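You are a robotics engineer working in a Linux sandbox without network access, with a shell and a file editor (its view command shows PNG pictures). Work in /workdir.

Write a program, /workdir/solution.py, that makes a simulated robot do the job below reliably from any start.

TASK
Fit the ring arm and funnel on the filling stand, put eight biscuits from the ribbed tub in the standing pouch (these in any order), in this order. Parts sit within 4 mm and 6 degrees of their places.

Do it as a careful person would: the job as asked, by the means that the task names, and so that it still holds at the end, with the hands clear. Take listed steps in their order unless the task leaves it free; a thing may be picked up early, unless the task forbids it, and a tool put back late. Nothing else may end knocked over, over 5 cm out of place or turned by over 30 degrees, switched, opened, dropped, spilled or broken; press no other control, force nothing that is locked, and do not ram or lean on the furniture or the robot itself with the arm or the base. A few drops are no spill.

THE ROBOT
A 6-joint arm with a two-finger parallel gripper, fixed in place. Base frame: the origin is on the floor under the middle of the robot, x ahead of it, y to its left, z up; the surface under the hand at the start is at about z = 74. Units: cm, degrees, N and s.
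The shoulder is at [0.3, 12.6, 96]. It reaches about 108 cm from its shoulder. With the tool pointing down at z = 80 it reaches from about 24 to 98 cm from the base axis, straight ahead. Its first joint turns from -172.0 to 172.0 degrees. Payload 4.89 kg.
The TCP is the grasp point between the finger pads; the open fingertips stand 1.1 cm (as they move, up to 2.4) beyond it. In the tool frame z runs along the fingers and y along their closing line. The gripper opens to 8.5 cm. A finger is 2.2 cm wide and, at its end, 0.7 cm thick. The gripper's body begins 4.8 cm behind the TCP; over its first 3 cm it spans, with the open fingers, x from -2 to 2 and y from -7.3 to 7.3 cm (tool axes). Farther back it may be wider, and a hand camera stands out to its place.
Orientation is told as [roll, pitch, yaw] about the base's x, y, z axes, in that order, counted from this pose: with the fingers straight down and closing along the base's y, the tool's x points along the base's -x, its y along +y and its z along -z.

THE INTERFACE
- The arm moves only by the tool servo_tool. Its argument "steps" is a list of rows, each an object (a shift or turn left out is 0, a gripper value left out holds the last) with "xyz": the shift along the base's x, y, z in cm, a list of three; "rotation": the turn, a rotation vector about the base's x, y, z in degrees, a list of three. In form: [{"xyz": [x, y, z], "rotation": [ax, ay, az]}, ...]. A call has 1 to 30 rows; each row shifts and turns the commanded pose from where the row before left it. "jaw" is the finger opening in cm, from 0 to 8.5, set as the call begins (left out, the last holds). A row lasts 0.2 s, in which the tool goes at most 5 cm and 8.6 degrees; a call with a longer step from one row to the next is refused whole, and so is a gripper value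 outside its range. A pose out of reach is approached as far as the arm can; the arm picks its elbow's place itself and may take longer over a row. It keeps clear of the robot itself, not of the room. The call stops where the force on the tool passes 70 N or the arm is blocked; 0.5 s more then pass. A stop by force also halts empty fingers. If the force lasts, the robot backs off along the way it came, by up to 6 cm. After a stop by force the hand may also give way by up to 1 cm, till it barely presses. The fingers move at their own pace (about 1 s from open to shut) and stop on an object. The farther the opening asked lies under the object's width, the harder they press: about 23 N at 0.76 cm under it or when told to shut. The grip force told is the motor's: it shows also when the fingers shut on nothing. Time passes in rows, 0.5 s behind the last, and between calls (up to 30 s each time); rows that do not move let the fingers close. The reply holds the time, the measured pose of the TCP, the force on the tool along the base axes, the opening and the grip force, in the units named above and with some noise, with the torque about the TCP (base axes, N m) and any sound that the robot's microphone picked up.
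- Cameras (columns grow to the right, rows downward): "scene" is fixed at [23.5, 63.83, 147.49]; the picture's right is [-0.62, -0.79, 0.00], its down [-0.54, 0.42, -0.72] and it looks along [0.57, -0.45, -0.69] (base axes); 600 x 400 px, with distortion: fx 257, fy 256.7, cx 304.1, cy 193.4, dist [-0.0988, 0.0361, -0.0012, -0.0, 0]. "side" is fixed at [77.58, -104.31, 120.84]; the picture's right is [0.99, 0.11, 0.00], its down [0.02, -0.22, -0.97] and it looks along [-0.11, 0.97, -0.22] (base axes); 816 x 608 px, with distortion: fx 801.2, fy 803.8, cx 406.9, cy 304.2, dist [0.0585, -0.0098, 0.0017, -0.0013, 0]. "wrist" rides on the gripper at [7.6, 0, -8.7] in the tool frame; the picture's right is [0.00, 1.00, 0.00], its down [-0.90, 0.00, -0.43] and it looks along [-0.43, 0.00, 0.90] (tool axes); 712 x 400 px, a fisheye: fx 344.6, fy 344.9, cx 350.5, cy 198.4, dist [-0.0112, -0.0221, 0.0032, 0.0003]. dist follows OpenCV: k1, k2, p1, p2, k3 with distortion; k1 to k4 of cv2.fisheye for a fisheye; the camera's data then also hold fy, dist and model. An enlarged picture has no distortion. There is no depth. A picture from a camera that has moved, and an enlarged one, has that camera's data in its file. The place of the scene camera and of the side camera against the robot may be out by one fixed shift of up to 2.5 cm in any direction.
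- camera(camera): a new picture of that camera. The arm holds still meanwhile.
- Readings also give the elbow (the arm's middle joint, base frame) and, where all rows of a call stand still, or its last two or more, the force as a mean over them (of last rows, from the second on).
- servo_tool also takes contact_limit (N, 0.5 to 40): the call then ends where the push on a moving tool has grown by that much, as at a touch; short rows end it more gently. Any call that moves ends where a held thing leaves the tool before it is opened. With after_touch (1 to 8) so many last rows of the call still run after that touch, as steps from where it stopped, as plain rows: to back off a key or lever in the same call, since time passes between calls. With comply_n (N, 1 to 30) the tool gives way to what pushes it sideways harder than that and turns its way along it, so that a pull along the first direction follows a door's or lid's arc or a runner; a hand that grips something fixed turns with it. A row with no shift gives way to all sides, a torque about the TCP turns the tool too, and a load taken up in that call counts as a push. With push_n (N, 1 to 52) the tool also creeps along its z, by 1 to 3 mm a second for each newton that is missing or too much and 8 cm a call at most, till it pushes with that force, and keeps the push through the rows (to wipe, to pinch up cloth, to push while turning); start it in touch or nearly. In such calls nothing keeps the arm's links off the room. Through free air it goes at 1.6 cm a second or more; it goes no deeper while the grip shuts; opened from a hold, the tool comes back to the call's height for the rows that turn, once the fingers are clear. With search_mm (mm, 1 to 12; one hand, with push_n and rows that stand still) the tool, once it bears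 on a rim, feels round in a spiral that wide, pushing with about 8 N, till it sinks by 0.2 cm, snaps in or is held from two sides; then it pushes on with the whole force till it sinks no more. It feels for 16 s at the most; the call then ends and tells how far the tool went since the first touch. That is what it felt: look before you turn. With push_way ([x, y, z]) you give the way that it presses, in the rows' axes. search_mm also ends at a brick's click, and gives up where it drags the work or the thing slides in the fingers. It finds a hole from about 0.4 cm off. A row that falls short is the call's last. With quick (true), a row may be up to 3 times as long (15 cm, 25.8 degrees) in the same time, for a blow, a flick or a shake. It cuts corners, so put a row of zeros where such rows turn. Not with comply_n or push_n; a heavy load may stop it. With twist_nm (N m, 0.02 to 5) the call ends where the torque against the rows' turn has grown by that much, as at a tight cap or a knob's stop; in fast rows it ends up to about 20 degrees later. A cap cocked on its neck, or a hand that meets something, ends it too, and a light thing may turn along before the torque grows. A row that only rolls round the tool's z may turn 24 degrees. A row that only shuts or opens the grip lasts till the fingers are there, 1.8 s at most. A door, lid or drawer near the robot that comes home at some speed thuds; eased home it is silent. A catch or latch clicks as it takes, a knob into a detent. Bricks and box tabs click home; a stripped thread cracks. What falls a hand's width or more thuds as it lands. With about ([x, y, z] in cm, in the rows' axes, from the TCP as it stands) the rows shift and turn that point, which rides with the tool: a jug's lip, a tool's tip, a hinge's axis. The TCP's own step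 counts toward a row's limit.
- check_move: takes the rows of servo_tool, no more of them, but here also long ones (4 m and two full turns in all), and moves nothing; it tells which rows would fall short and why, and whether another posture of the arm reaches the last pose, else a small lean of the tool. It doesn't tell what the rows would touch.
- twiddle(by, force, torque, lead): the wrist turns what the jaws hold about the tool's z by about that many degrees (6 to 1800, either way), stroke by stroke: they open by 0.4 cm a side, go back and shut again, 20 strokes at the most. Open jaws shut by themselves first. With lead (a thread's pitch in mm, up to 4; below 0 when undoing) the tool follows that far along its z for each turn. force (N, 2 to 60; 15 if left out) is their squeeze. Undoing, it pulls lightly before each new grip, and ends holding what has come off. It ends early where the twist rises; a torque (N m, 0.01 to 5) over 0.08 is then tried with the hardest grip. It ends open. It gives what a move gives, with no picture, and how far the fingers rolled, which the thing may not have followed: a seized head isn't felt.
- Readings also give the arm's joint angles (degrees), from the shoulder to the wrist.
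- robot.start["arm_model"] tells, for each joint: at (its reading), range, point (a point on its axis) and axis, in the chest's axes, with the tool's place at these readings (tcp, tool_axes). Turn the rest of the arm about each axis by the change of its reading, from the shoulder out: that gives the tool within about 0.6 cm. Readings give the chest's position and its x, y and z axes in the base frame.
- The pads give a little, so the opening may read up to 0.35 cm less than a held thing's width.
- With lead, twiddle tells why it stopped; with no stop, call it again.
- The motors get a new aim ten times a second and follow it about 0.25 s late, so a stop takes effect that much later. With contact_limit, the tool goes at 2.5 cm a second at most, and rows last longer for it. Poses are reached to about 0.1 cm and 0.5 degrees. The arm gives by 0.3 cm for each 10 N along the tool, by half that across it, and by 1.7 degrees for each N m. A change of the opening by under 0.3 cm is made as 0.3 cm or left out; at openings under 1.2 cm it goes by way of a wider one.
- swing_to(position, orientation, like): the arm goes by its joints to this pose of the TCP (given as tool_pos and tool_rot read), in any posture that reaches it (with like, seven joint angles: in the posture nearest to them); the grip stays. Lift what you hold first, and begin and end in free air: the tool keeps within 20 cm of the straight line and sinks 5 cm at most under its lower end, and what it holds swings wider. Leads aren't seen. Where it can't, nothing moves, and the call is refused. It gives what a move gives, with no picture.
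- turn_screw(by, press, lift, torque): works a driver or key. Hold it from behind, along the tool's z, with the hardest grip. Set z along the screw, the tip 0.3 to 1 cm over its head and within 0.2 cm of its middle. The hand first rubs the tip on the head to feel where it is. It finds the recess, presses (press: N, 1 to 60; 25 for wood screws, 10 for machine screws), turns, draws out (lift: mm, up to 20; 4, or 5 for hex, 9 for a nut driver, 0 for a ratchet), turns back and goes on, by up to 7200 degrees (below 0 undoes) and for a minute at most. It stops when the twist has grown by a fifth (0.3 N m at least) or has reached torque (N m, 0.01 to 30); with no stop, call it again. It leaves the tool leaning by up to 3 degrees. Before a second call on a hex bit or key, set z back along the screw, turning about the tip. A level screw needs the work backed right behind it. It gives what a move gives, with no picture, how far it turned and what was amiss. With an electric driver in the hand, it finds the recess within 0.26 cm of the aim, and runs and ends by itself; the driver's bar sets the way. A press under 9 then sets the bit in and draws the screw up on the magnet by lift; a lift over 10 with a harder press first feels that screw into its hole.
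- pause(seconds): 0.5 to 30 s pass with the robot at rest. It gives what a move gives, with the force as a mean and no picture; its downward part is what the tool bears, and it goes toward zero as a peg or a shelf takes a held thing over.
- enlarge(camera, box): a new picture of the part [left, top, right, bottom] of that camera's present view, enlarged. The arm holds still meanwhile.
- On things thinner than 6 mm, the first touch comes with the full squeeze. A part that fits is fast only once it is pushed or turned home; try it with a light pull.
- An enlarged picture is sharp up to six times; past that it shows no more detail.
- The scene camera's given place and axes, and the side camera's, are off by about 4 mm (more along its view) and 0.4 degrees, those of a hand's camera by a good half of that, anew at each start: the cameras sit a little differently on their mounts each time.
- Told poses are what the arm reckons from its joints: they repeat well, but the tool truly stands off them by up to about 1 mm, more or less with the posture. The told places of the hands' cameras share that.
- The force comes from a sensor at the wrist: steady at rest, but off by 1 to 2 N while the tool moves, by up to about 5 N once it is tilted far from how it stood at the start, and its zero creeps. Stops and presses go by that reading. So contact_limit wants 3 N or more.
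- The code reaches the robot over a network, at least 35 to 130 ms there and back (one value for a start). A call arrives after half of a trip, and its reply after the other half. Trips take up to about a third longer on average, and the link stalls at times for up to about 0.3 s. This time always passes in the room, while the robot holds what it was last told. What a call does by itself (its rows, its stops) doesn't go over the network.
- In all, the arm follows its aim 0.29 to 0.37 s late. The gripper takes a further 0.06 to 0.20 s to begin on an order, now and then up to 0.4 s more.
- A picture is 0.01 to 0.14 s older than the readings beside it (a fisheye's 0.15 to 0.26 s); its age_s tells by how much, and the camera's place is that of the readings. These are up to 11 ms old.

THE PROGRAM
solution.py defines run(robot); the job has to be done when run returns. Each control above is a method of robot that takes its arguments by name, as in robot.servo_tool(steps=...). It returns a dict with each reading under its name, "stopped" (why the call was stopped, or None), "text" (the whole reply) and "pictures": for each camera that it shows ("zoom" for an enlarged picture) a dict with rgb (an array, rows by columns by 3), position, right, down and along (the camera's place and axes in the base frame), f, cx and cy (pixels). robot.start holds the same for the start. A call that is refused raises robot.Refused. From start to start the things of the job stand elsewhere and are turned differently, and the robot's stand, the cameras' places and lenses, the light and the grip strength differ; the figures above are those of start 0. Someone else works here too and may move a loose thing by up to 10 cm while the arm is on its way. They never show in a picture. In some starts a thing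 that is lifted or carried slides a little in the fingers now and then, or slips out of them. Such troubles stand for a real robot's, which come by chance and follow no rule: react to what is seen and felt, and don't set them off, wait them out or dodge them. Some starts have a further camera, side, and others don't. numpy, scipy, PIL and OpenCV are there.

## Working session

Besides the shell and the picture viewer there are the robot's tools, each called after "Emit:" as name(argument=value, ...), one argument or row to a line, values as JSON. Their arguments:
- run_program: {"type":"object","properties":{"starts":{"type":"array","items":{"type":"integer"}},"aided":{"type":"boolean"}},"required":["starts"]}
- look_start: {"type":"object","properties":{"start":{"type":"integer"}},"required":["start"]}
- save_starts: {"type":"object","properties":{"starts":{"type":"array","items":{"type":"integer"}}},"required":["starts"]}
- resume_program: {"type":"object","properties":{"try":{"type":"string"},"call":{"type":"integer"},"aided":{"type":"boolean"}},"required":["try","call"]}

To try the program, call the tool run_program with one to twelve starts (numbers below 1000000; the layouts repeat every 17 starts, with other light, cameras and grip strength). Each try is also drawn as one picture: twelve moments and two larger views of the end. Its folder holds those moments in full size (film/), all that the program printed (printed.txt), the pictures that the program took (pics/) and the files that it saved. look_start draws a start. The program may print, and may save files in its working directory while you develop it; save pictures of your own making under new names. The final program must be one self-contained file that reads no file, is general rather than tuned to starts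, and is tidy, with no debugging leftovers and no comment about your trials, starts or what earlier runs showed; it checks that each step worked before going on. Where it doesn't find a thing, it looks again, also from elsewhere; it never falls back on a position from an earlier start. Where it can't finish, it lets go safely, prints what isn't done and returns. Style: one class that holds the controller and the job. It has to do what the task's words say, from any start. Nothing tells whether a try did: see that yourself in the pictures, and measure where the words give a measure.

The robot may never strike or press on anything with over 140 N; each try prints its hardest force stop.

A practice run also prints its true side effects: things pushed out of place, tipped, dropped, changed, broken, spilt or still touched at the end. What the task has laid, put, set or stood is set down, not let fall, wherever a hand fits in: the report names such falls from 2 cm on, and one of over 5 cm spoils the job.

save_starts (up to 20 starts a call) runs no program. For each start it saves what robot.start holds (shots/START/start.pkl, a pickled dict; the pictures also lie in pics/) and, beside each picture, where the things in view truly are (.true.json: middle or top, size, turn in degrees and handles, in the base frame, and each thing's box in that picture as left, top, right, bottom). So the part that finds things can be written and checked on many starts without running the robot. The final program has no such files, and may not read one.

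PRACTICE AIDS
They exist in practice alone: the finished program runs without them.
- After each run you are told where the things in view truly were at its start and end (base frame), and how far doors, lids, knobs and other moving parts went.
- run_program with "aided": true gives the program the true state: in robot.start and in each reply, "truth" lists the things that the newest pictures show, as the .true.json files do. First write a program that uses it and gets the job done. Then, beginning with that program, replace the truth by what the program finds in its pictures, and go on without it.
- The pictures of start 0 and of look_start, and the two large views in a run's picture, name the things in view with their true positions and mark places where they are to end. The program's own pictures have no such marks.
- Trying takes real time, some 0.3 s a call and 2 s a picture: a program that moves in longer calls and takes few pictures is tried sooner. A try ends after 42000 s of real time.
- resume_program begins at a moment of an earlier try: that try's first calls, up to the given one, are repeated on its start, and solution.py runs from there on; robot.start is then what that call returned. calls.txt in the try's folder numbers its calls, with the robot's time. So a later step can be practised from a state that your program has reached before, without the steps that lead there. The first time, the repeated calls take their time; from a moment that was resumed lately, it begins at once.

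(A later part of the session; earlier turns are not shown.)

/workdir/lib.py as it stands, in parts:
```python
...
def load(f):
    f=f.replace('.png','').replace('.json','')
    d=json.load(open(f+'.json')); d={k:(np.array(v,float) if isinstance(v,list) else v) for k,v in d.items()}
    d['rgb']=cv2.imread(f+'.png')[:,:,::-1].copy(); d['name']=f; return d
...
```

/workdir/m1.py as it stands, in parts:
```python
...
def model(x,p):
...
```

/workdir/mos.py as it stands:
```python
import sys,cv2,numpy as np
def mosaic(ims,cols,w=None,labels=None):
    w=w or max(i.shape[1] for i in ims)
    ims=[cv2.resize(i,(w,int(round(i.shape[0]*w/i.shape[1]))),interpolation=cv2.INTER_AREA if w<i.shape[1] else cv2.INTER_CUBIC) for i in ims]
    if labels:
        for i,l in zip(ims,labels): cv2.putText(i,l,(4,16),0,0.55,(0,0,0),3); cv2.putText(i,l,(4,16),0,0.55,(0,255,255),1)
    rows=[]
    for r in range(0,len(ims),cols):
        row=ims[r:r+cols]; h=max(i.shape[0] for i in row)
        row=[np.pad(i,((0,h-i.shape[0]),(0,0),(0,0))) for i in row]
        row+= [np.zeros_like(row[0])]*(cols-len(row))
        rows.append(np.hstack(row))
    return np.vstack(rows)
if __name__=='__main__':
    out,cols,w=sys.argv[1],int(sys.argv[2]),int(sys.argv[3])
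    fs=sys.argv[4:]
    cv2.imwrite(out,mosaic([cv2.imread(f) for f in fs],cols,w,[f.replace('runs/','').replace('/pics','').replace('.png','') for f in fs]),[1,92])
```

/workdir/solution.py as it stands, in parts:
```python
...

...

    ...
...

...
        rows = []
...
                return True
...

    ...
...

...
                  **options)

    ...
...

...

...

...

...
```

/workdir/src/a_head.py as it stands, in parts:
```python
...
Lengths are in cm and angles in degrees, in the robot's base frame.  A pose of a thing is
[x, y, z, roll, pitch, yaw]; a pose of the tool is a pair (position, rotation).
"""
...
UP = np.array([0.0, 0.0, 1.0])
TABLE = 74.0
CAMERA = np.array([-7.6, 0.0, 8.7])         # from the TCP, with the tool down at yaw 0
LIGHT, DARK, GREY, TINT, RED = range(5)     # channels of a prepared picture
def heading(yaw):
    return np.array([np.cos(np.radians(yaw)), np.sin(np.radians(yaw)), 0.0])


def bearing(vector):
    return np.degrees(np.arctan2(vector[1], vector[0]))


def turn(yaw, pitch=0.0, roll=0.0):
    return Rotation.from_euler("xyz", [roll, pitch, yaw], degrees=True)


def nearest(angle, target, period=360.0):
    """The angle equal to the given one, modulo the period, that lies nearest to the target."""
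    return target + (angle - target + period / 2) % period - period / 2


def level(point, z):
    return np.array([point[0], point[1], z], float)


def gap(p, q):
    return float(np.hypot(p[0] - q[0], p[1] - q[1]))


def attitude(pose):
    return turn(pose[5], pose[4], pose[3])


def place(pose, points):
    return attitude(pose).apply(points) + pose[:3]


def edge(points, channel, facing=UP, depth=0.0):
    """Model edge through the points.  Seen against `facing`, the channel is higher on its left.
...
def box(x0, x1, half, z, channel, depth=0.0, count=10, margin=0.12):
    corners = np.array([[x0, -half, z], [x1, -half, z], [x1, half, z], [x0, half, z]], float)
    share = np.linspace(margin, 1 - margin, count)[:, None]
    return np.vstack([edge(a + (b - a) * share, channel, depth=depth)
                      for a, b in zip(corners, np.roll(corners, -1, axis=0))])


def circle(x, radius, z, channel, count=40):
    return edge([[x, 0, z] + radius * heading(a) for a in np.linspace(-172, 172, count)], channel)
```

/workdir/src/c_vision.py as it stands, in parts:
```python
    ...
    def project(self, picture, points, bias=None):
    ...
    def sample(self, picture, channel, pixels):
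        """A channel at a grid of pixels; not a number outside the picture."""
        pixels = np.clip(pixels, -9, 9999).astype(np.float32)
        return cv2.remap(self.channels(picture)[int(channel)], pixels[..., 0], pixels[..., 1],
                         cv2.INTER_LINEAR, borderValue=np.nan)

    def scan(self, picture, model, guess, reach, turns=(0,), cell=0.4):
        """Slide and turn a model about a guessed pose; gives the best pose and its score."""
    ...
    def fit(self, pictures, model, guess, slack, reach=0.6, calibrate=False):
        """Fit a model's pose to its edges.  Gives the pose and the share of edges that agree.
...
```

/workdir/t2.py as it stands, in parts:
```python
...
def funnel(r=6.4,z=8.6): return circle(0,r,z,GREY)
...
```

View /workdir/v/a.jpg

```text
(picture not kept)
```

```bash
cd /workdir; cat > src/a_models.py <<'E'


def label():
    """The pouch's round label and the band across it; x runs to the mouth, z out of the label."""
    def on_wall(x, arc):
        return np.c_[6.2 + x + 0 * arc, 6.1 * np.sin(arc / 6.1), 6.1 * np.cos(arc / 6.1) - 2.65]

    around, band = np.radians(np.linspace(-170, 170, 30)), np.linspace(-2.2, 2.2, 10)
    return np.vstack([edge(on_wall(2.75 * np.cos(around), 2.75 * np.sin(around)), TINT),
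                      edge(on_wall(-0.5, -band), GREY), edge(on_wall(0.6, band), GREY)])


def film():
    """The seams and the lower lip of the lying pouch."""
    x, y = np.linspace(1, 15, 14), np.linspace(-5.8, 5.8, 14)
    seam = np.c_[x, -np.interp(x, [1, 8], [6.4, 6.6]), np.interp(x, [1, 15], [0.7, 0.05])]
    return np.vstack([edge(seam, GREY), edge(seam[::-1] * [1, -1, 1], GREY),
                      edge(np.c_[15.7 + 0 * y, y, 2.4 * ((y / 6.5) ** 2 - 1)], GREY)])


def stood_up(model):
    return np.c_[turn(0, -90).apply(model[:, :9].reshape(-1, 3)).reshape(-1, 9), model[:, 9:]]


# The stand's origin is under its post; x runs from the pouch's place to the post.
PLATE_TOP, COLLAR_TOP, POST_TOP, ARM_LENGTH = 0.8, 19.6, 24.9, 9.18
PLATE = box(-15.1, 3.3, 9.46, PLATE_TOP, GREY, depth=0.4, count=14, margin=0.08)
COLLAR = box(-1.38, 1.38, 1.38, COLLAR_TOP, DARK, count=8)
STAND = np.vstack([PLATE, COLLAR])

# The ring arm's origin is the top of its red socket; x runs from the ring to the socket.
SOCKET_HEIGHT = 3.2
RING_ARM = np.vstack([box(-1.23, 1.23, 1.23, 0, RED, depth=SOCKET_HEIGHT, count=6),
                      box(-0.83, 0.83, 0.83, 0, DARK, count=6),
                      circle(-ARM_LENGTH, 5.22, -1.57, GREY, 30),
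                      circle(-ARM_LENGTH, 4.73, -1.57, TINT, 30)])

FUNNEL_HEIGHT, FUNNEL_SEAT = 8.6, 25.5      # of its rim: on the table, and in the ring
FUNNEL = circle(0, 6.62, 0, GREY, 60)

TUB = np.vstack([box(-7.6, 7.6, 9.3, 1.9, GREY, count=12, margin=0.2),
                 box(-6.0, 6.0, 7.45, 1.2, DARK, count=6)])
SLOTS = [(x, y) for x in (-3.2, 3.2) for y in (6.1, 2.03, -2.03, -6.1)]

POUCH_LENGTH, LYING_AXIS = 15.5, 2.4
STANDING_POUCH = stood_up(label())
LYING_POUCH = np.vstack([label(), film()])

CLEAR = TABLE + 30                          # the hand passes over everything at this height
LOOKOUTS = [(53, 10, 119), (42, 28, 119), (55, -12, 119), (58, 36, 119), (38, 4, 119)]
BISCUITS = 8
TRIES = 4


E
cat > src/b_motion.py <<'E'
class PouchFiller:
    """Controller and job.  A step that goes wrong raises RuntimeError and is tried again."""

    def __init__(self, robot):
        self.robot = robot
        self.reading = robot.start
        self.opening = 8.5
        self.bias = np.zeros(6)         # error of the hand camera's mount: shift and turn
        self.trail = []                 # tool poses since the thing in the hand was taken
        self.stand = self.tub = self.pouch = None
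        self.slots = list(SLOTS)
        arm = robot.start["arm_model"]
        self.hub = np.add(arm["point"][0], robot.start["chest position"])
        self.offset = np.dot(np.subtract(arm["tcp"], arm["point"][0]), arm["axis"][1])

    # ------------------------------------------------------------------ motion

    @property
    def tool(self):
        roll, pitch, yaw = self.reading["tool_rot"]
        return np.array(self.reading["tool_pos"], float), turn(yaw, pitch, roll)

    def move(self, *poses, step=4.5, swing=8.0, jaw=None, touch=None):
        """Go through tool poses.  With touch (N), stop at a contact and tell if there was one."""
        rows = []
        position, rotation = self.tool
        for target, aim in poses:
            shift, twist = target - position, (aim * rotation.inv()).as_rotvec(degrees=True)
            count = int(max(np.linalg.norm(shift) / step, np.linalg.norm(twist) / swing)) + 1
            rows += [{"xyz": (shift / count).tolist(), "rotation": (twist / count).tolist()}] * count
            position, rotation = target, aim
        options = {"contact_limit": touch} if touch else {}
        if jaw is not None and jaw != self.opening:
            options["jaw"] = self.opening = jaw
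        for first in range(0, len(rows), 30):
            self.reading = self.robot.servo_tool(steps=rows[first:first + 30], **options)
            options.pop("jaw", None)
            stopped = self.reading["stopped"]
            if stopped and touch and "left the tool" not in stopped:
                return True
            self.require(not stopped, stopped)
            self.require("out of reach" not in self.reading["text"], "a pose is out of reach")
        self.require(np.linalg.norm(self.tool[0] - position) < 1.2, "the arm fell short")
        if self.trail:
            self.trail += poses
        return False

    def shift(self, by, **options):
        position, rotation = self.tool
        return self.move((position + by, rotation), **options)

    def untwisted(self, position, rotation):
        """The yaw at which the wrist is in the middle of its range at this tool pose."""
        out = position + rotation.apply(14.2 * UP) - self.hub
        return bearing(out) - np.degrees(np.arcsin(min(1, self.offset / np.hypot(*out[:2]))))

    def travel(self, position, rotation, **options):
        """Go to a tool pose over the top of everything, turning the way the wrist allows."""
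        tops, yaws = [], []
        for point, aim in (self.tool, (position, rotation)):
            top = level(point, max(point[2], CLEAR))
            tops.append(top - heading(bearing(top - self.hub)) * max(0, gap(top, self.hub) - 83.5))
            yaws.append(nearest(bearing(aim.apply([0, 1, 0])) - 90, self.untwisted(point, aim)))
        halfway = [(np.mean(tops, axis=0), turn(np.mean(yaws)))] * bool(np.ptp(yaws) > 120)
        self.move((tops[0], self.tool[1]), *halfway, (tops[1], rotation), (position, rotation),
                  **options)

    def set_jaw(self, opening):
        self.opening = opening
        self.reading = self.robot.servo_tool(steps=[{"xyz": [0, 0, 0]}], jaw=opening)

    def holding(self):
        return self.opening == 0 and self.reading["grip_width"] > 0.07

    def grasp(self, least, most):
        self.set_jaw(0)
        width = self.reading["grip_width"]
        self.require(least < width < most, f"the fingers closed to {width:.2f} cm")
        self.trail = [self.tool]

    def release(self, opening):
        self.require(self.holding(), "the hand is empty")
        self.trail = []
        self.set_jaw(opening)

    def withdraw(self):
        """Put a held thing back the way it came, open the hand and take it clear."""
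        if self.holding() and self.trail:
            trail, self.trail = self.trail, []
            self.move(*trail[::-1], step=2, touch=10)
        self.trail = []
        self.set_jaw(min(8.5, self.reading["grip_width"] + 2.5) if self.opening == 0
                     else self.opening)
        position, rotation = self.tool
        back = rotation.apply(UP)
        if back[2] < 0.85 and position[2] < TABLE + 14:
            self.shift(9 * heading(bearing(back)) + UP, step=2)
        self.travel(level(self.tool[0], CLEAR), rotation)

    @staticmethod
    def require(condition, trouble):
        if not condition:
            raise RuntimeError(trouble)

E
cat > src/d_job.py <<'E'

    def snap(self, target=None, radius=None):
        """A picture from the hand's camera, enlarged around the target where that helps."""
        self.reading = self.robot.pause(seconds=0.5)
        if target is not None:
            lens = self.robot.start["pictures"]["wrist"]
            roll, pitch, yaw = self.robot.start["tool_rot"]
            position, rotation = self.tool
            change = rotation * turn(yaw, pitch, roll).inv()
            view = dict(lens, position=position + rotation.apply(CAMERA),
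                        **{axis: change.apply(lens[axis]) for axis in ("right", "down", "along")})
            half = lens["f"] * np.arctan(radius / np.linalg.norm(target - view["position"]))
            size = np.array(np.shape(lens["rgb"])[1::-1])
            if half < size.min() / 2:
                middle = np.clip(self.project(view, target), half, size - half)
                part = [int(value) for value in (*(middle - half), *(middle + half))]
                return self.robot.enlarge(camera="wrist", box=part)["pictures"]["zoom"]
        return self.robot.camera(camera="wrist")["pictures"]["wrist"]

    def look_down(self, target, radius, yaw, sight=14.0, height=CLEAR):
        """A picture of the target, seen at the given angle from the vertical."""
        back = np.tan(np.radians(sight)) * (height + CAMERA[2] - target[2]) + CAMERA[0]
        self.travel(level(target - back * heading(yaw), height), turn(yaw), jaw=8.5)
        return self.snap(target, radius)

    def search(self, name, model, height, turns, confirm, cell=0.4):
        """Scan the table from one lookout after another till `confirm` accepts a find."""
        for lookout in LOOKOUTS:
            if lookout not in self.surveys:
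                self.travel(np.array(lookout, float), turn(0), jaw=8.5)
                self.surveys[lookout] = self.snap()
            middle = np.array([lookout[0] + 15, lookout[1], TABLE + height, 0, 0, 0])
            pose, score = self.scan(self.surveys[lookout], model, middle, 40, turns, cell)
            pose = confirm(pose, score)
            if pose is not None:
                return pose
        raise RuntimeError(f"the {name} is not to be seen")

    # ------------------------------------------------------------------ the stand

    def at(self, ahead, left, height=0.0):
        """A point told from the pouch's place on the stand: towards the post, to the left, up."""
        return place(self.stand, [ahead - ARM_LENGTH, left, height])

    def facing(self, yaw=0.0):
        return nearest(self.stand[5], 0) + yaw

    def find_stand(self):
        """Locate the stand, and calibrate the hand's camera on it from two opposite sides."""
        def confirm(pose, score):
            if score < 0.6:
                return None
            inset = PLATE[:, :3].mean(axis=0)
            middle = place(pose, inset)
            above = self.look_down(middle, 22, 0, sight=16, height=CLEAR + 12)
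            sides = [np.r_[middle - turn(yaw).apply(inset), 0, 0, yaw]
                     for yaw in pose[5] + np.arange(0, 360, 90)]
            sides = [self.fit([above], PLATE, side, [2, 2, 0, 0, 0, 10], 1.2)[0] for side in sides]
            black = COLLAR[:, :3] - 0.3 * COLLAR[:, 3:6]
            darkness = [np.nan_to_num(self.sample(above, DARK, self.project(
                above, place(side, black)[None])), nan=-9).mean() for side in sides]
            pose = sides[int(np.argmax(darkness))]
            collar = place(pose, COLLAR_TOP * UP)
            pictures = [self.look_down(collar, 11, bearing(collar - self.hub) + yaw, sight=1)
                        for yaw in (90, -90)]
            state, agree = self.fit(pictures, STAND, pose, [2, 2, 0, 0, 0, 10], 0.8, True)
            return state if agree > 0.65 else None

        state = self.search("filling stand", PLATE, 0, range(0, 90, 4), confirm)
        self.stand, self.bias = state[:6], state[6:]

    def close_in(self, model, pose, slack, grip, heights, jaw, pictures=()):
        """Come down on a thing in stages, measuring it anew at each; gives its last pose."""
        pictures = list(pictures)
        for height in heights:
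            position, rotation = grip(pose)
            stage = position + height * rotation.apply(UP), rotation
            if height == heights[0]:
                self.travel(*stage, jaw=jaw)
            else:
                self.move(stage)
            pictures.append(self.snap(place(pose, model[:, :3].mean(axis=0)), 11))
            self.require(self.fit(pictures[-1:], model, pose, slack, 0.5)[1] > 0.4,
                         "the part is no longer where it was seen")
            pose = self.fit(pictures, model, pose, slack, 0.5)[0]
        self.require(not self.move(grip(pose), step=1, touch=8), "the fingers met something")
        return pose

    # ------------------------------------------------------------------ the ring arm

    def find_ring_arm(self):
        def confirm(pose, score):
            if score < 0.5:
                return None
            picture = self.look_down(place(pose, [-6.6, 0, -1.6]), 15, 0)
            pose = self.scan(picture, RING_ARM, pose, 12, range(0, 360, 4), 0.3)[0]
            leans = [(0, 0), (0.6, -6), (-0.7, 0), (-0.7, 6), (-0.7, 12), (1.2, -12)]
            pose = max((self.scan(picture, RING_ARM, pose + [0, 0, rise, 0, pitch, 0], 1.5,
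                                  range(-8, 9, 2), 0.2) for rise, pitch in leans),
                       key=lambda find: find[1])[0]
            pose, agree = self.fit([picture], RING_ARM, pose, [2, 2, 1, 8, 8, 10], 0.5)
            return (pose, picture) if agree > 0.55 else None

        return self.search("ring arm", RING_ARM, 4, range(0, 360, 4), confirm, 0.3)

    def socket_grip(self, pose):
        """The hand along the socket, its camera over the ring, as far as the wrist turns."""
        position, rotation = place(pose, 0.3 * UP), attitude(pose)
        twist = nearest(pose[5] - self.untwisted(position, rotation), 0)
        return position, rotation * turn(np.clip(twist, -172, 172) - twist)

    def socket_over_post(self, height):
        """The tool pose that holds the socket's top over the post, as it sits in the hand."""
        position, rotation = self.tool
        guess = np.r_[position - 0.3 * UP, rotation.as_euler("xyz", degrees=True)]
        held, agree = self.fit([self.snap()], RING_ARM, guess, [0.3, 0.3, 0.5, 1, 5, 1], 0.5)
        print("DBG held", held - guess, agree)
        self.require(agree > 0.3, "the ring arm sits askew in the hand")
        change = turn(self.facing()) * attitude(held).inv()
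        return place(self.stand, height * UP) + change.apply(position - held[:3]), change * rotation

    def ring_arm_seated(self):
        seat = np.r_[place(self.stand, (COLLAR_TOP + SOCKET_HEIGHT) * UP), 0, 0, self.facing()]
        middle = place(seat, [-6.6, 0, -1.6])
        pictures = [self.look_down(middle, 9.5, self.facing(yaw), 16) for yaw in (0, -90)]
        pose, agree = self.fit(pictures, RING_ARM, seat, [1, 1, 1, 4, 4, 4], 0.5)
        print("DBG seated", pose - seat, agree)
        return (agree > 0.4 and np.linalg.norm(place(pose, [-6.6, 0, -1.6]) - middle) < 0.38
                and np.abs(pose - seat)[3:].max() < 5)

    def fit_ring_arm(self):
        pose, picture = self.find_ring_arm()
        self.close_in(RING_ARM, pose, [1, 1, 1, 8, 8, 8], self.socket_grip, (16, 5), 4.5, [picture])
        self.grasp(2.1, 2.8)
        self.shift(5 * UP, step=1.5)
        hover = POST_TOP + SOCKET_HEIGHT + 1.2
        self.travel(place(self.stand, (hover + 2.5) * UP), turn(self.facing()), step=3.5)
        self.move(self.socket_over_post(hover), step=1)
        seat = self.tool[0][2] - hover + COLLAR_TOP + SOCKET_HEIGHT
        self.shift((seat - 0.6 - self.tool[0][2]) * UP, step=0.4, touch=8)
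        print("DBG down", self.tool[0][2] - seat, self.reading["text"])
        if self.tool[0][2] > seat + 1.2:
            self.reading = self.robot.servo_tool(steps=[{"xyz": [0, 0, 0]}] * 5, push_n=12,
                                                 search_mm=6)
            self.shift((seat - 0.6 - self.tool[0][2]) * UP, step=0.4, touch=15)
            self.require(self.tool[0][2] < seat + 1.2, "the socket does not go on the post")
        self.release(4.5)
        self.require(self.ring_arm_seated(), "the ring arm is not in its place")

    # ------------------------------------------------------------------ the funnel

    def rim_grip(self, pose):
        return pose[:3] - 6.3 * heading(self.facing()) + 0.8 * UP, turn(self.facing(-90))

    def funnel_seated(self):
        seat = np.r_[self.at(0, 0, FUNNEL_SEAT), 0, 0, 0]
        pictures = [self.look_down(seat[:3], 9, self.facing(yaw), 20, CLEAR + 3) for yaw in (-90, 0)]
        pose, agree = self.fit(pictures, FUNNEL, seat, [1, 1, 1, 5, 5, 0])
        print("DBG funnel", pose - seat, agree)
        return agree > 0.3 and np.linalg.norm((pose - seat)[:3]) < 0.38 and np.hypot(*pose[3:5]) < 5

    def fit_funnel(self):
        def confirm(pose, score):
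            if score < 0.65:
                return None
            picture = self.look_down(pose[:3], 14, self.facing(-90))
            pose = self.scan(picture, FUNNEL, pose, 12, cell=0.3)[0]
            pose, agree = self.fit([picture], FUNNEL, pose, [2, 2, 0, 0, 0, 0])
            return pose if agree > 0.5 else None

        pose = self.search("funnel", FUNNEL, FUNNEL_HEIGHT, (0,), confirm)
        self.close_in(FUNNEL, pose, [1, 1, 0.3, 0, 0, 0], self.rim_grip, (5,), 3)
        self.grasp(0.12, 0.8)
        self.shift(4 * UP, step=1)
        position, rotation = self.rim_grip(self.at(0, 0, FUNNEL_SEAT))
        over = position[2] + 9.5
        self.move((level(self.tool[0], over), rotation), (level(position, over), rotation),
                  (position + 4 * UP, rotation), step=3)
        self.move((position - 1.5 * UP, rotation), step=0.4, touch=5)
        print("DBG down", self.tool[0] - position)
        self.release(2.5)
        self.require(self.funnel_seated(), "the funnel is not in its place")

    # ------------------------------------------------------------------ the pouch

    def look_at_label(self, pose, aside):
        """A picture of the standing pouch's label from in front, or from behind through the film."""
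        target = place(pose, [-3.45, 0, 6.2])
        behind = abs(aside) > 90
        rotation = turn(pose[5] + nearest(aside, 0, 180), 50 if behind else -25)
        eye = target - 23 * heading(pose[5] + aside) + (25 if behind else 19) * UP
        self.travel(eye - rotation.apply(CAMERA), rotation, jaw=8.5)
        return self.snap(target, 15)

    def find_standing_pouch(self, guess, asides):
        """Measure the standing pouch from two of the given sides."""
        pictures, pose = [], np.array(guess, float)
        for aside in asides:
            picture = self.look_at_label(pose, aside)
            found, score = self.scan(picture, STANDING_POUCH, pose, 14, range(-40, 41, 8), 0.3)
            print("DBG label", found - pose, score)
            if score < 0.62:
                continue
            pictures = pictures[-1:] * (gap(found, pose) < 2) + [picture]
            slack = [2, 2, 1, 3, 3, 10] if len(pictures) == 2 else [2, 2, 0, 0, 0, 10]
            pose, agree = self.fit(pictures, STANDING_POUCH, found, slack, 0.6)
            print("DBG   fit", pose - guess, agree)
            if len(pictures) == 2 and agree > 0.5:
                return pose
        raise RuntimeError("the standing pouch is not to be seen")

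    def lift_pouch(self, guess):
        """Take the empty pouch by the lip of its label wall; only the pads go in."""
        pose = self.pouch = self.find_standing_pouch(guess, (35, -15, 10, 50, -35))
        lip, rotation = place(pose, [-3.9, 0, POUCH_LENGTH + 0.7]), turn(pose[5] - 90)
        self.travel(lip + 4 * UP, rotation, jaw=3.5)
        self.move((lip, rotation), step=1.5)
        self.grasp(0.07, 0.5)
        self.move((level(lip, TABLE + 20.5), rotation), step=1)

    def set_pouch_aside(self):
        """No hand fits between funnel and pouch, so the pouch is filled beside the stand."""
        self.tub = self.find_tub()
        ring = self.search("ring arm", RING_ARM, 4, range(0, 360, 4),
                           lambda pose, score: pose if score > 0.55 else None, 0.3)
        others = [(self.tub, 11), (ring, 9), (place(ring, [-ARM_LENGTH, 0, 0]), 7)]
        spot = max((self.at(-13, left) for left in range(-4, 2)),
                   key=lambda point: min(gap(point, other) - size for other, size in others))
        home = np.r_[self.at(0, 0, PLATE_TOP), 0, 0, self.facing()]
        self.lift_pouch(home if self.pouch is None else self.pouch)
        lip, rotation = spot - 3.4 * heading(self.facing()), turn(self.facing(-90))
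        self.move((lip + 20 * UP, rotation), step=1.5, swing=5)
        self.move((lip + (POUCH_LENGTH + 0.7) * UP, rotation), step=0.7)
        self.release(3)
        self.pouch = np.r_[spot, 0, 0, self.facing()]
        self.shift(4 * UP, step=2)

    def bed(self):
        """Where the pouch's bottom edge lies for filling, and the way its mouth points."""
        return self.at(12.7, 15), self.facing(69)

    @staticmethod
    def lip_grip(foot, yaw, tilt):
        """The tool pose that holds the upper lip of a pouch tilted about its bottom edge."""
        thickness = np.interp(tilt, [70, 90], [7.1, 5.6])
        rotation = turn(yaw, np.interp(tilt, [0, 50, 90], [0, 50, 70])) * turn(-90)
        lip = foot + turn(yaw, tilt).apply([-thickness, 0, POUCH_LENGTH - 0.9])
        return lip + rotation.apply(1.6 * UP), rotation

    def let_lip_go(self):
        self.release(2.5)
        self.shift(4 * heading(self.bed()[1]), step=2)

    def viewpoint(self):
        foot, yaw = level(self.pouch, TABLE), self.pouch[5]
        return foot + 22.5 * heading(yaw) + 16 * UP, turn(yaw, 42)

    def find_lying_pouch(self, *route):
        """Measure the lying pouch from over its mouth; gives the picture."""
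        for rise in (0, 8):
            position, rotation = self.viewpoint()
            self.move(*route, (position + rise * UP, rotation), step=4)
            route = ()
            picture = self.snap(place(self.pouch, [10, 0, 0]), 12 + rise)
            guess = self.pouch * [1, 1, 1, 0, 0, 1]
            pose, score = self.scan(picture, LYING_POUCH, guess, 13, range(-40, 41, 4), 0.3)
            pose, agree = self.fit([picture], LYING_POUCH, pose, [2, 2, 0, 5, 0, 10])
            print("DBG lying", turn(-self.bed()[1]).apply(pose[:3] - self.bed()[0]), pose[3:], score, agree)
            if score > 0.5:
                self.pouch = pose
                return picture
        raise RuntimeError("the lying pouch is not to be seen")

    def lay_pouch(self):
        foot, yaw = self.bed()
        self.lift_pouch(self.pouch)
        rotation = turn(self.facing(-90))
        arc = [self.lip_grip(foot + 6.2 * max(0, 1 - tilt / 50) * heading(yaw), yaw, tilt)
               for tilt in range(0, 91, 5)]
        self.move((self.at(-15, 17, 21), rotation), (self.at(3, 18, 21), rotation),
                  (arc[0][0] + 3.3 * UP, arc[0][1]), step=2, swing=5)
        self.move(*arc, step=1.5, swing=6)
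        self.let_lip_go()
        self.pouch = np.r_[foot + LYING_AXIS * UP, 0, 0, yaw]
        self.find_lying_pouch()

    def raise_mouth(self):
        """Lift the lying pouch by its upper lip, so that the biscuits slide to its bottom."""
        foot, yaw = level(self.pouch, TABLE), self.pouch[5]
        bed, bed_yaw = self.bed()
        lip, rotation = self.lip_grip(foot, yaw, 90)
        out = heading(yaw)
        self.move((lip + 5 * out + 3 * UP, rotation), (lip + 3 * out, rotation), (lip, rotation),
                  step=2, jaw=3.5)
        self.grasp(0.07, 0.5)
        shares = [(tilt, min(1, (90 - tilt) / 50)) for tilt in range(85, 24, -5)]
        self.move(*[self.lip_grip(foot + share * (bed - foot), yaw + share * (bed_yaw - yaw), tilt)
                    for tilt, share in shares], step=2, swing=6)

    def tip_pouch(self):
        self.raise_mouth()
        foot, yaw = self.bed()
        self.move(*[self.lip_grip(foot, yaw, tilt) for tilt in range(30, 91, 5)], step=2, swing=6)
        self.let_lip_go()
        self.pouch = np.r_[foot + LYING_AXIS * UP, 0, 0, yaw]
        self.find_lying_pouch()

    def stand_pouch_up(self):
        """The full pouch hangs aslant from its lip, and rights itself as it is set down."""
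        self.raise_mouth()
        foot, yaw = self.bed()
        out, rotation = heading(yaw), turn(yaw - 90)
        spot = foot + 3 * out
        self.move((spot - out + 19.5 * UP, rotation), (spot + 19.2 * UP, rotation),
                  (spot + 17 * UP, rotation), (spot - out + 16.4 * UP, rotation),
                  (spot - 3.6 * out + 16.2 * UP, rotation), step=0.7, swing=4)
        self.release(3)
        self.shift(4 * UP, step=2)
        self.pouch = np.r_[spot - 0.9 * out, 0, 0, yaw]

    def return_pouch(self):
        """Carry the pouch by a side seam, which leaves its mouth free to pass under the funnel."""
        pose = self.pouch = self.find_standing_pouch(self.pouch, (185, 225, 205, 245))
        side, rotation = heading(pose[5] + 90), turn(pose[5] - 90, -40)
        seam = level(place(pose, [0, 6.3, 10]), TABLE + 10)
        self.travel(seam + 7 * side + 6 * UP, rotation, jaw=8.5)
        self.move((seam, rotation), step=2)
        self.grasp(0.07, 0.6)
        self.move((seam + 2.5 * UP, rotation), step=0.7)
        rotation = turn(self.facing(-90), -44)
        self.move(*[(self.at(*point), rotation)
                    for point in ((7, 25, 13), (1, 21, 12), (0, 18.5, 11.4))], step=1.2, swing=5)
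        self.move((self.at(0, 17, 10.7), rotation), (self.at(0, 7.1, 10.7), rotation), step=0.7)
        self.release(8.5)
        self.move((self.at(0, 16, 14), rotation), step=1.5)
        home = np.r_[self.at(0, 0, PLATE_TOP), 0, 0, self.facing()]
        self.pouch = self.find_standing_pouch(home, (-15, 35, 10))
        self.require(gap(self.pouch, home) < 2, "the pouch is not under the funnel")

    # ------------------------------------------------------------------ the biscuits

    def find_tub(self):
        def confirm(pose, score):
            return pose if score > 0.65 else None

        return self.search("tub", TUB, 0, self.facing(-90) + np.arange(-90, 90, 4), confirm)

    def route(self):
        """Low tool poses round the front of the stand, from the pouch to the tub."""
        return [(self.at(*point), turn(self.facing(yaw))) for point, yaw in
                (((8, 22, 16), 45), ((-10, 13, 13), 0), ((-14.5, 0, 12), 0), ((-12, -13, 12.5), -15))]

    def biscuit_along_slot(self, picture, slot):
        """How far the biscuit stands from the middle of its slot."""
        along = np.arange(-36, 37) / 10
        strip = [place(self.tub, np.c_[slot[0] + along, slot[1] + y + 0 * along, 2.3 + 0 * along])
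                 for y in np.linspace(-0.4, 0.4, 9)]
        profile = self.sample(picture, GREY, self.project(picture, strip)).mean(axis=0)
        ends = np.r_[[-1] * 5, [1] * 5, [0] * 33, [1] * 5, [-1] * 5]
        return (np.correlate(np.nan_to_num(profile), ends).argmax() - 10) / 10

    def take_biscuit(self):
        slot = self.slots[0]
        self.move(*self.route(), (place(self.tub, [*slot, 12.5]), turn(self.tub[5])), jaw=2.8)
        picture = self.snap()
        pose, score = self.scan(picture, TUB, self.tub, 2, range(-6, 7, 2), 0.3)
        self.tub, agree = self.fit([picture], TUB, pose, [2, 2, 0, 0, 0, 10])
        self.require(agree > 0.5, "the tub is no longer where it was seen")
        along = self.biscuit_along_slot(picture, slot)
        print("DBG tub", self.tub, score, agree, slot, along)
        grip, rotation = place(self.tub, [slot[0] + along, slot[1], 5.8]), turn(self.tub[5])
        self.move((grip + 2.5 * UP, rotation), step=2.5)
        self.require(not self.move((grip, rotation), step=1, touch=6), "the fingers met something")
        self.slots.append(self.slots.pop(0))
        self.grasp(0.2, 1.1)
        self.slots.pop()
        self.shift(6.7 * UP, step=2)

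    def add_biscuit(self):
        self.take_biscuit()
        self.find_lying_pouch(*self.route()[::-1])
        out, rotation = heading(self.pouch[5]), turn(self.pouch[5], 72)
        mouth = level(self.pouch, TABLE + 3.7) + POUCH_LENGTH * out
        self.move((mouth + 8 * out, rotation), step=3)
        self.move((mouth - out, rotation), step=1.2)
        self.release(3)
        self.move((mouth + 5 * out + 0.2 * UP, rotation), step=1.2)
        self.find_lying_pouch()

    # ------------------------------------------------------------------ the job

    def attempt(self, name, step):
        for _ in range(TRIES):
            try:
                print("DBG step", name, self.reading["clock"])
                step()
                return True
            except (RuntimeError, self.robot.Refused) as trouble:
                print(f"{name}: {trouble}")
                self.surveys = {}
                if "no longer" not in str(trouble):
                    return False
                self.withdraw()
        return False

    def run(self):
        np.set_printoptions(precision=2, suppress=True, linewidth=170)
        self.surveys = {}
        steps = [("find the stand", self.find_stand), ("set the pouch aside", self.set_pouch_aside),
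                 ("fit the ring arm", self.fit_ring_arm), ("fit the funnel", self.fit_funnel),
                 ("lay the pouch down", self.lay_pouch)]
        for number in range(1, BISCUITS + 1):
            steps += [(f"put biscuit {number} in", self.add_biscuit), ("tip the pouch", self.tip_pouch)]
        steps[-1:] = [("stand the pouch up", self.stand_pouch_up), ("put the pouch back", self.return_pouch),
                      ("check", self.funnel_seated)]
        for name, step in steps:
            if not self.attempt(name, step):
                return


def run(robot):
    PouchFiller(robot).run()
E
cat > mk.sh <<'E'
cd /workdir; cat src/a_head.py src/a_models.py src/b_motion.py src/c_vision.py src/d_job.py > solution.py
if [ "$1" = final ]; then sed -i '/print("DBG/d; /np.set_printoptions/d' solution.py; else sed -i 's/print("DBG/dbg("/' solution.py; printf '\n\ndef dbg(*a):\n    with open("dbg.txt", "a") as f:\n        print(*[round(x, 2) if isinstance(x, float) else x for x in a], file=f)\n' >> solution.py; fi
python3 -c "import solution"
E
sh mk.sh; python3 -c "
import pickle; s=pickle.load(open('shots/0/start.pkl','rb')); print(s.keys()); print({k:type(v) for k,v in s['pictures']['wrist'].items()})"
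```

```text
dict_keys(['stopped', 'text', 'clock', 'tool_pos', 'tool_rot', 'contact_force', 'wrist_torque', 'grip_width', 'finger_force', 'joint angles', 'elbow', 'chest position', 'chest axes', 'pictures', 'arm_model'])
{'position': <class 'numpy.ndarray'>, 'right': <class 'numpy.ndarray'>, 'down': <class 'numpy.ndarray'>, 'along': <class 'numpy.ndarray'>, 'f': <class 'float'>, 'cx': <class 'float'>, 'cy': <class 'float'>, 'fy': <class 'float'>, 'dist': <class 'numpy.ndarray'>, 'model': <class 'str'>, 'age_s': <class 'float'>, 'rgb': <class 'numpy.ndarray'>}
```

Emit:
run_program(
  starts=[30,31,32],
)

```text
start 30: the program ran to its end; ended at 177 s after 99 calls; force stops 0; side effects: fill biscuit broken; fill pouch was pushed out of place; fill biscuit is still touched; picture: runs/025_start30/film.png
truly, at the start (base frame, cm): ring arm middle [49.5, 20.6, 76.4], turned -27.0 degrees; wide funnel middle [71.5, 45.6, 78.3], turned 56.0 degrees; biscuit middle [80.5, -6.8, 76.3], turned -64.0 degrees; standing pouch middle [71.4, 16.3, 82.0]; biscuit middle [83.1, 3.3, 76.3], turned -64.0 degrees; biscuit middle [86.9, 4.9, 76.4], turned -53.0 degrees; biscuit middle [90.3, 0.2, 76.3], turned -64.0 degrees; biscuit middle [87.5, -2.7, 76.3], turned -53.0 degrees; biscuit middle [84.2, -5.0, 76.3], turned -53.0 degrees; biscuit middle [80.4, 0.3, 76.4], turned -53.0 degrees; biscuit middle [77.1, -1.9, 76.3], turned -53.0 degrees
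truly, at the end (base frame, cm): ring arm middle [73.3, 18.1, 95.2], turned -45.0 degrees; wide funnel middle [71.4, 16.3, 95.2], turned 56.0 degrees; biscuit middle [60.8, 55.4, 77.5], turned 126.0 degrees; standing pouch middle [66.7, 42.8, 76.8]; biscuit middle [83.1, 3.3, 76.3], turned -64.0 degrees; biscuit middle [77.1, -1.9, 76.3], turned -53.0 degrees; biscuit middle [90.3, 0.2, 76.3], turned -64.0 degrees; biscuit middle [87.5, -2.7, 76.3], turned -53.0 degrees; biscuit middle [84.2, -5.0, 76.3], turned -53.0 degrees; biscuit middle [80.4, 0.3, 76.4], turned -53.0 degrees; biscuit middle [80.5, -6.8, 76.3], turned -64.0 degrees; ring rest middle [51.9, 21.9, 75.0], turned -38.0 degrees
truly, parts that move: light switch rocker turns from -7 (shut) to 7 (open) degrees: 7 at the start, 7 to 7 on the way, 7 at the end
put biscuit 1 in: a pose is out of reach

start 31: the program ran to its end; ended at 201 s after 101 calls; force stops 0; side effects: fill pouch was pushed out of place; fill biscuit is still touched; picture: runs/025_start31/film.png
truly, at the start (base frame, cm): ring arm middle [46.0, 31.2, 75.8], turned 51.0 degrees; wide funnel middle [63.9, 41.2, 78.3], turned -141.0 degrees; biscuit middle [87.1, 6.5, 76.3], turned -70.0 degrees; standing pouch middle [67.9, 19.8, 82.0]; biscuit middle [90.8, 0.1, 76.3], turned -59.0 degrees; biscuit middle [87.3, -1.9, 76.3], turned -59.0 degrees; biscuit middle [93.9, 2.7, 76.3], turned -70.0 degrees; biscuit middle [91.1, 7.7, 76.4], turned -59.0 degrees; biscuit middle [80.6, 2.0, 76.3], turned -59.0 degrees; biscuit middle [83.5, -3.2, 76.3], turned -70.0 degrees; biscuit middle [84.1, 3.8, 76.4], turned -59.0 degrees
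truly, at the end (base frame, cm): ring arm middle [69.7, 21.6, 95.2], turned -45.0 degrees; wide funnel middle [68.0, 19.7, 95.2], turned -143.0 degrees; biscuit middle [56.6, 58.7, 77.9], turned 126.0 degrees; standing pouch middle [63.0, 46.2, 76.8]; biscuit middle [90.8, 0.1, 76.3], turned -59.0 degrees; biscuit middle [87.3, -1.9, 76.3], turned -59.0 degrees; biscuit middle [93.9, 2.7, 76.3], turned -70.0 degrees; biscuit middle [80.6, 2.0, 76.3], turned -59.0 degrees; biscuit middle [83.5, -3.2, 76.3], turned -70.0 degrees; biscuit middle [84.1, 3.8, 76.4], turned -59.0 degrees; biscuit middle [87.1, 6.5, 76.3], turned -70.0 degrees; ring rest middle [47.0, 26.0, 75.0], turned -43.0 degrees
truly, parts that move: light switch rocker turns from -7 (shut) to 7 (open) degrees: 7 at the start, 7 to 7 on the way, 7 at the end
put biscuit 1 in: a pose is out of reach

start 32: the program ran to its end; ended at 84 s after 48 calls; force stops 0; side effects: fill pouch was pushed out of place; fill rest is still touched; picture: runs/025_start32/film.png
truly, at the start (base frame, cm): ring arm middle [30.9, 31.7, 75.5], turned -101.0 degrees; wide funnel middle [59.6, 45.0, 78.3], turned -55.0 degrees; biscuit middle [86.0, 5.1, 76.3], turned -66.0 degrees; standing pouch middle [60.8, 19.8, 82.0]; biscuit middle [76.0, -1.7, 76.3], turned -66.0 degrees; biscuit middle [78.9, 8.3, 76.3], turned -65.0 degrees; biscuit middle [79.8, 0.0, 76.3], turned -55.0 degrees; biscuit middle [83.1, 2.2, 76.3], turned -55.0 degrees; biscuit middle [72.7, 3.2, 76.3], turned -55.0 degrees; biscuit middle [82.7, 9.8, 76.4], turned -54.0 degrees; biscuit middle [76.1, 5.3, 76.4], turned -54.0 degrees
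truly, at the end (base frame, cm): ring arm middle [30.9, 31.7, 75.5], turned -101.0 degrees; wide funnel middle [59.6, 45.0, 78.3], turned -55.0 degrees; biscuit middle [86.0, 5.1, 76.3], turned -66.0 degrees; standing pouch middle [52.3, 10.0, 81.2]; biscuit middle [76.0, -1.7, 76.3], turned -66.0 degrees; biscuit middle [78.9, 8.3, 76.3], turned -65.0 degrees; biscuit middle [79.8, 0.0, 76.3], turned -55.0 degrees; biscuit middle [83.1, 2.2, 76.3], turned -55.0 degrees; biscuit middle [72.7, 3.2, 76.3], turned -55.0 degrees; biscuit middle [82.7, 9.8, 76.4], turned -54.0 degrees; biscuit middle [76.1, 5.3, 76.4], turned -54.0 degrees; ring rest middle [40.0, 28.5, 75.0], turned -29.0 degrees
truly, parts that move: light switch rocker turns from -7 (shut) to 7 (open) degrees: 7 at the start, 7 to 7 on the way, 7 at the end
fit the ring arm: the fingers met something
```

```bash
cd /workdir; for d in runs/025*; do echo $d; cut -c1-260 $d/dbg.txt | head -42; done
```

```text
runs/025_start30
 step find the stand 0.0
 step set the pouch aside 18.5
 label [0. 0. 0. 0. 0. 0.] 0.99
   fit [-0.02 -0.06  0.    0.    0.   -0.6 ] 0.98
 label [0. 0. 0. 0. 0. 0.] 1.0
   fit [ 0.05  0.05 -0.06 -0.25 -0.51 -0.3 ] 1.0
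 step fit the ring arm 45.6
 held [-0.01  0.03 -0.03  0.39 -0.37  0.08] 0.95
 down -0.05 clock: 74.7
tool_pos: [77.97, 22.75, 97.12]
tool_rot: [-0.5, 0.1, 45.2]
contact_force: [-0.3, 0.4, 0.6]
wrist_torque: [-0.03, -0.07, 0.02]
grip_width: 2.48
finger_force: 41.3
joint angles: [7.5, 37.6, 0.0, 64.8, 102.6, 90.4, -37.7]
elbow: [31.61, 4.1, 129.71]
joints allow a turn about the tool's z of: [210.0, -130.0]
chest position: [0.0, -0.02, 95.99]
chest axes: [[1.0, 0.0, 0.0], [0.0, 1.0, 0.0], [0.0, 0.0, 1.0]]
stopped in row 18: the force on the tool changed by as much as was asked; the commanded pose now lies on the row's line, as far along as the tool got
 seated [ 0.03 -0.02  0.01  0.1  -0.6  -0.05] 0.62
 step fit the funnel 83.2
 down [ 0.04  0.02 -0.28]
 funnel [-0.07 -0.   -0.19  0.77 -1.27  0.  ] 0.79
 step lay the pouch down 113.5
 label [-0.3  0.3  0.   0.   0.   8. ] 0.97
   fit [-0.14  0.06  0.    0.    0.    0.8 ] 0.78
 label [-0.6  0.3  0.   0.   0.   8. ] 0.91
   fit [ 0.12  1.16  0.46 -0.07 -8.86 10.39] 0.91
 lying [ 0.79 -0.04  2.4 ] [  0.58   0.   114.54] 0.82 0.65
 step put biscuit 1 in 151.1
 tub [ 83.87  -0.73  74.     0.     0.   -54.49] 0.73 0.64 (-3.2, 6.1) -0.9
 lying [ 0.82 -0.05  2.4 ] [  0.39   0.   114.63] 0.81 0.64
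runs/025_start31
 step find the stand 0.0
 step set the pouch aside 18.7
 label [-0.3  0.   0.   0.   0.   0. ] 0.95
   fit [-0.15 -0.05  0.    0.    0.   -0.39] 1.0
 label [0. 0. 0. 0. 0. 0.] 1.0
   fit [-0.11  0.07 -0.04 -0.09 -0.36 -0.12] 1.0
 step fit the ring arm 46.1
 held [-0.09 -0.05 -0.02 -0.07  0.01  0.45] 0.96
 down 3.98 clock: 76.7
tool_pos: [74.49, 26.33, 101.13]
tool_rot: [0.0, 0.1, 44.6]
contact_force: [0.4, 0.1, 1.0]
wrist_torque: [0.07, 0.0, 0.01]
grip_width: 2.49
finger_force: 37.9
joint angles: [10.5, 33.5, 0.0, 65.4, 98.8, 90.1, -34.1]
elbow: [28.91, 5.0, 131.4]
joints allow a turn about the tool's z of: [210.0, -140.0]
chest position: [-0.0, 0.01, 96.01]
chest axes: [[1.0, 0.0, 0.0], [0.0, 1.0, 0.0], [0.0, 0.0, 1.0]]
stopped in row 10: the force on the tool changed by as much as was asked; the commanded pose now lies on the row's line, as far along as the tool got
 seated [-0.06  0.08 -0.01  0.18 -0.74  0.03] 0.63
 step fit the funnel 107.0
 down [ 0.03  0.02 -0.26]
 funnel [-0.03 -0.06 -0.18  0.75 -1.64  0.  ] 0.8
 step lay the pouch down 136.9
 label [-0.6  0.3  0.   0.   0.   8. ] 0.95
   fit [-0.34  0.11  0.    0.    0.    5.93] 0.7
 label [-0.3  0.3  0.   0.   0.   8. ] 0.97
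   fit [-0.25  1.15  0.37  1.38 -7.62 11.84] 0.86
 lying [ 0.79 -0.15  2.4 ] [  0.22   0.   116.6 ] 0.82 0.6
 step put biscuit 1 in 175.1
 tub [ 87.44   2.43  74.     0.     0.   -60.05] 0.72 0.57 (-3.2, 6.1) -0.9
 lying [ 0.84 -0.15  2.4 ] [ -0.02   0.   116.63] 0.85 0.59
runs/025_start32
 step find the stand 0.0
 step set the pouch aside 19.7
 label [0. 0. 0. 0. 0. 0.] 1.0
   fit [ 0.1  -0.14  0.    0.    0.   -0.72] 0.98
 label [-0.3  0.   0.   0.   0.   0. ] 1.0
   fit [ 0.21  0.09 -0.05 -0.02 -1.23 -0.19] 0.98
 step fit the ring arm 67.2
```

```bash
cd /workdir; tail -12 runs/025_start30/calls.txt | cut -c1-250; cat runs/025_start30/printed.txt; ls runs/025_start30/film; grep -h -m3 'shut' runs/017_start4/printed.txt | cut -c1-100; python3 mos.py v/a.jpg 3 600 $(ls runs/025_start30/pics/*.png | tail -4) $(ls runs/025_start30/film/*.png | tail -1) $(ls runs/025_start32/pics/*.png | tail -1)
```

```text
88 158.9 s servo_tool
89 159.9 s pause
90 160.0 s camera
91 161.1 s servo_tool
92 162.9 s servo_tool
93 164.6 s servo_tool
94 166.1 s servo_tool
95 172.8 s servo_tool
96 173.9 s servo_tool
97 174.9 s pause
98 175.0 s enlarge
99 176.8 s servo_tool
put biscuit 1 in: a pose is out of reach
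00_0s.png
01_10s.png
02_30s.png
03_41s.png
04_55s.png
05_68s.png
06_90s.png
07_102s.png
08_114s.png
09_129s.png
10_158s.png
11_177s.png
shut tcp [-3.9, -0.0, 91.0] w 0.15 31.6 [0.07, -0.35, -0.11] False  pouch [-0.1, 0.0, 82.0] top 90.3
shut tcp [-16.9, -0.1, 90.2] w 0.15 31.9 [0.27, 0.0, 0.46] False  pouch [-13.5, 0.1, 81.3] top 89.6 
```

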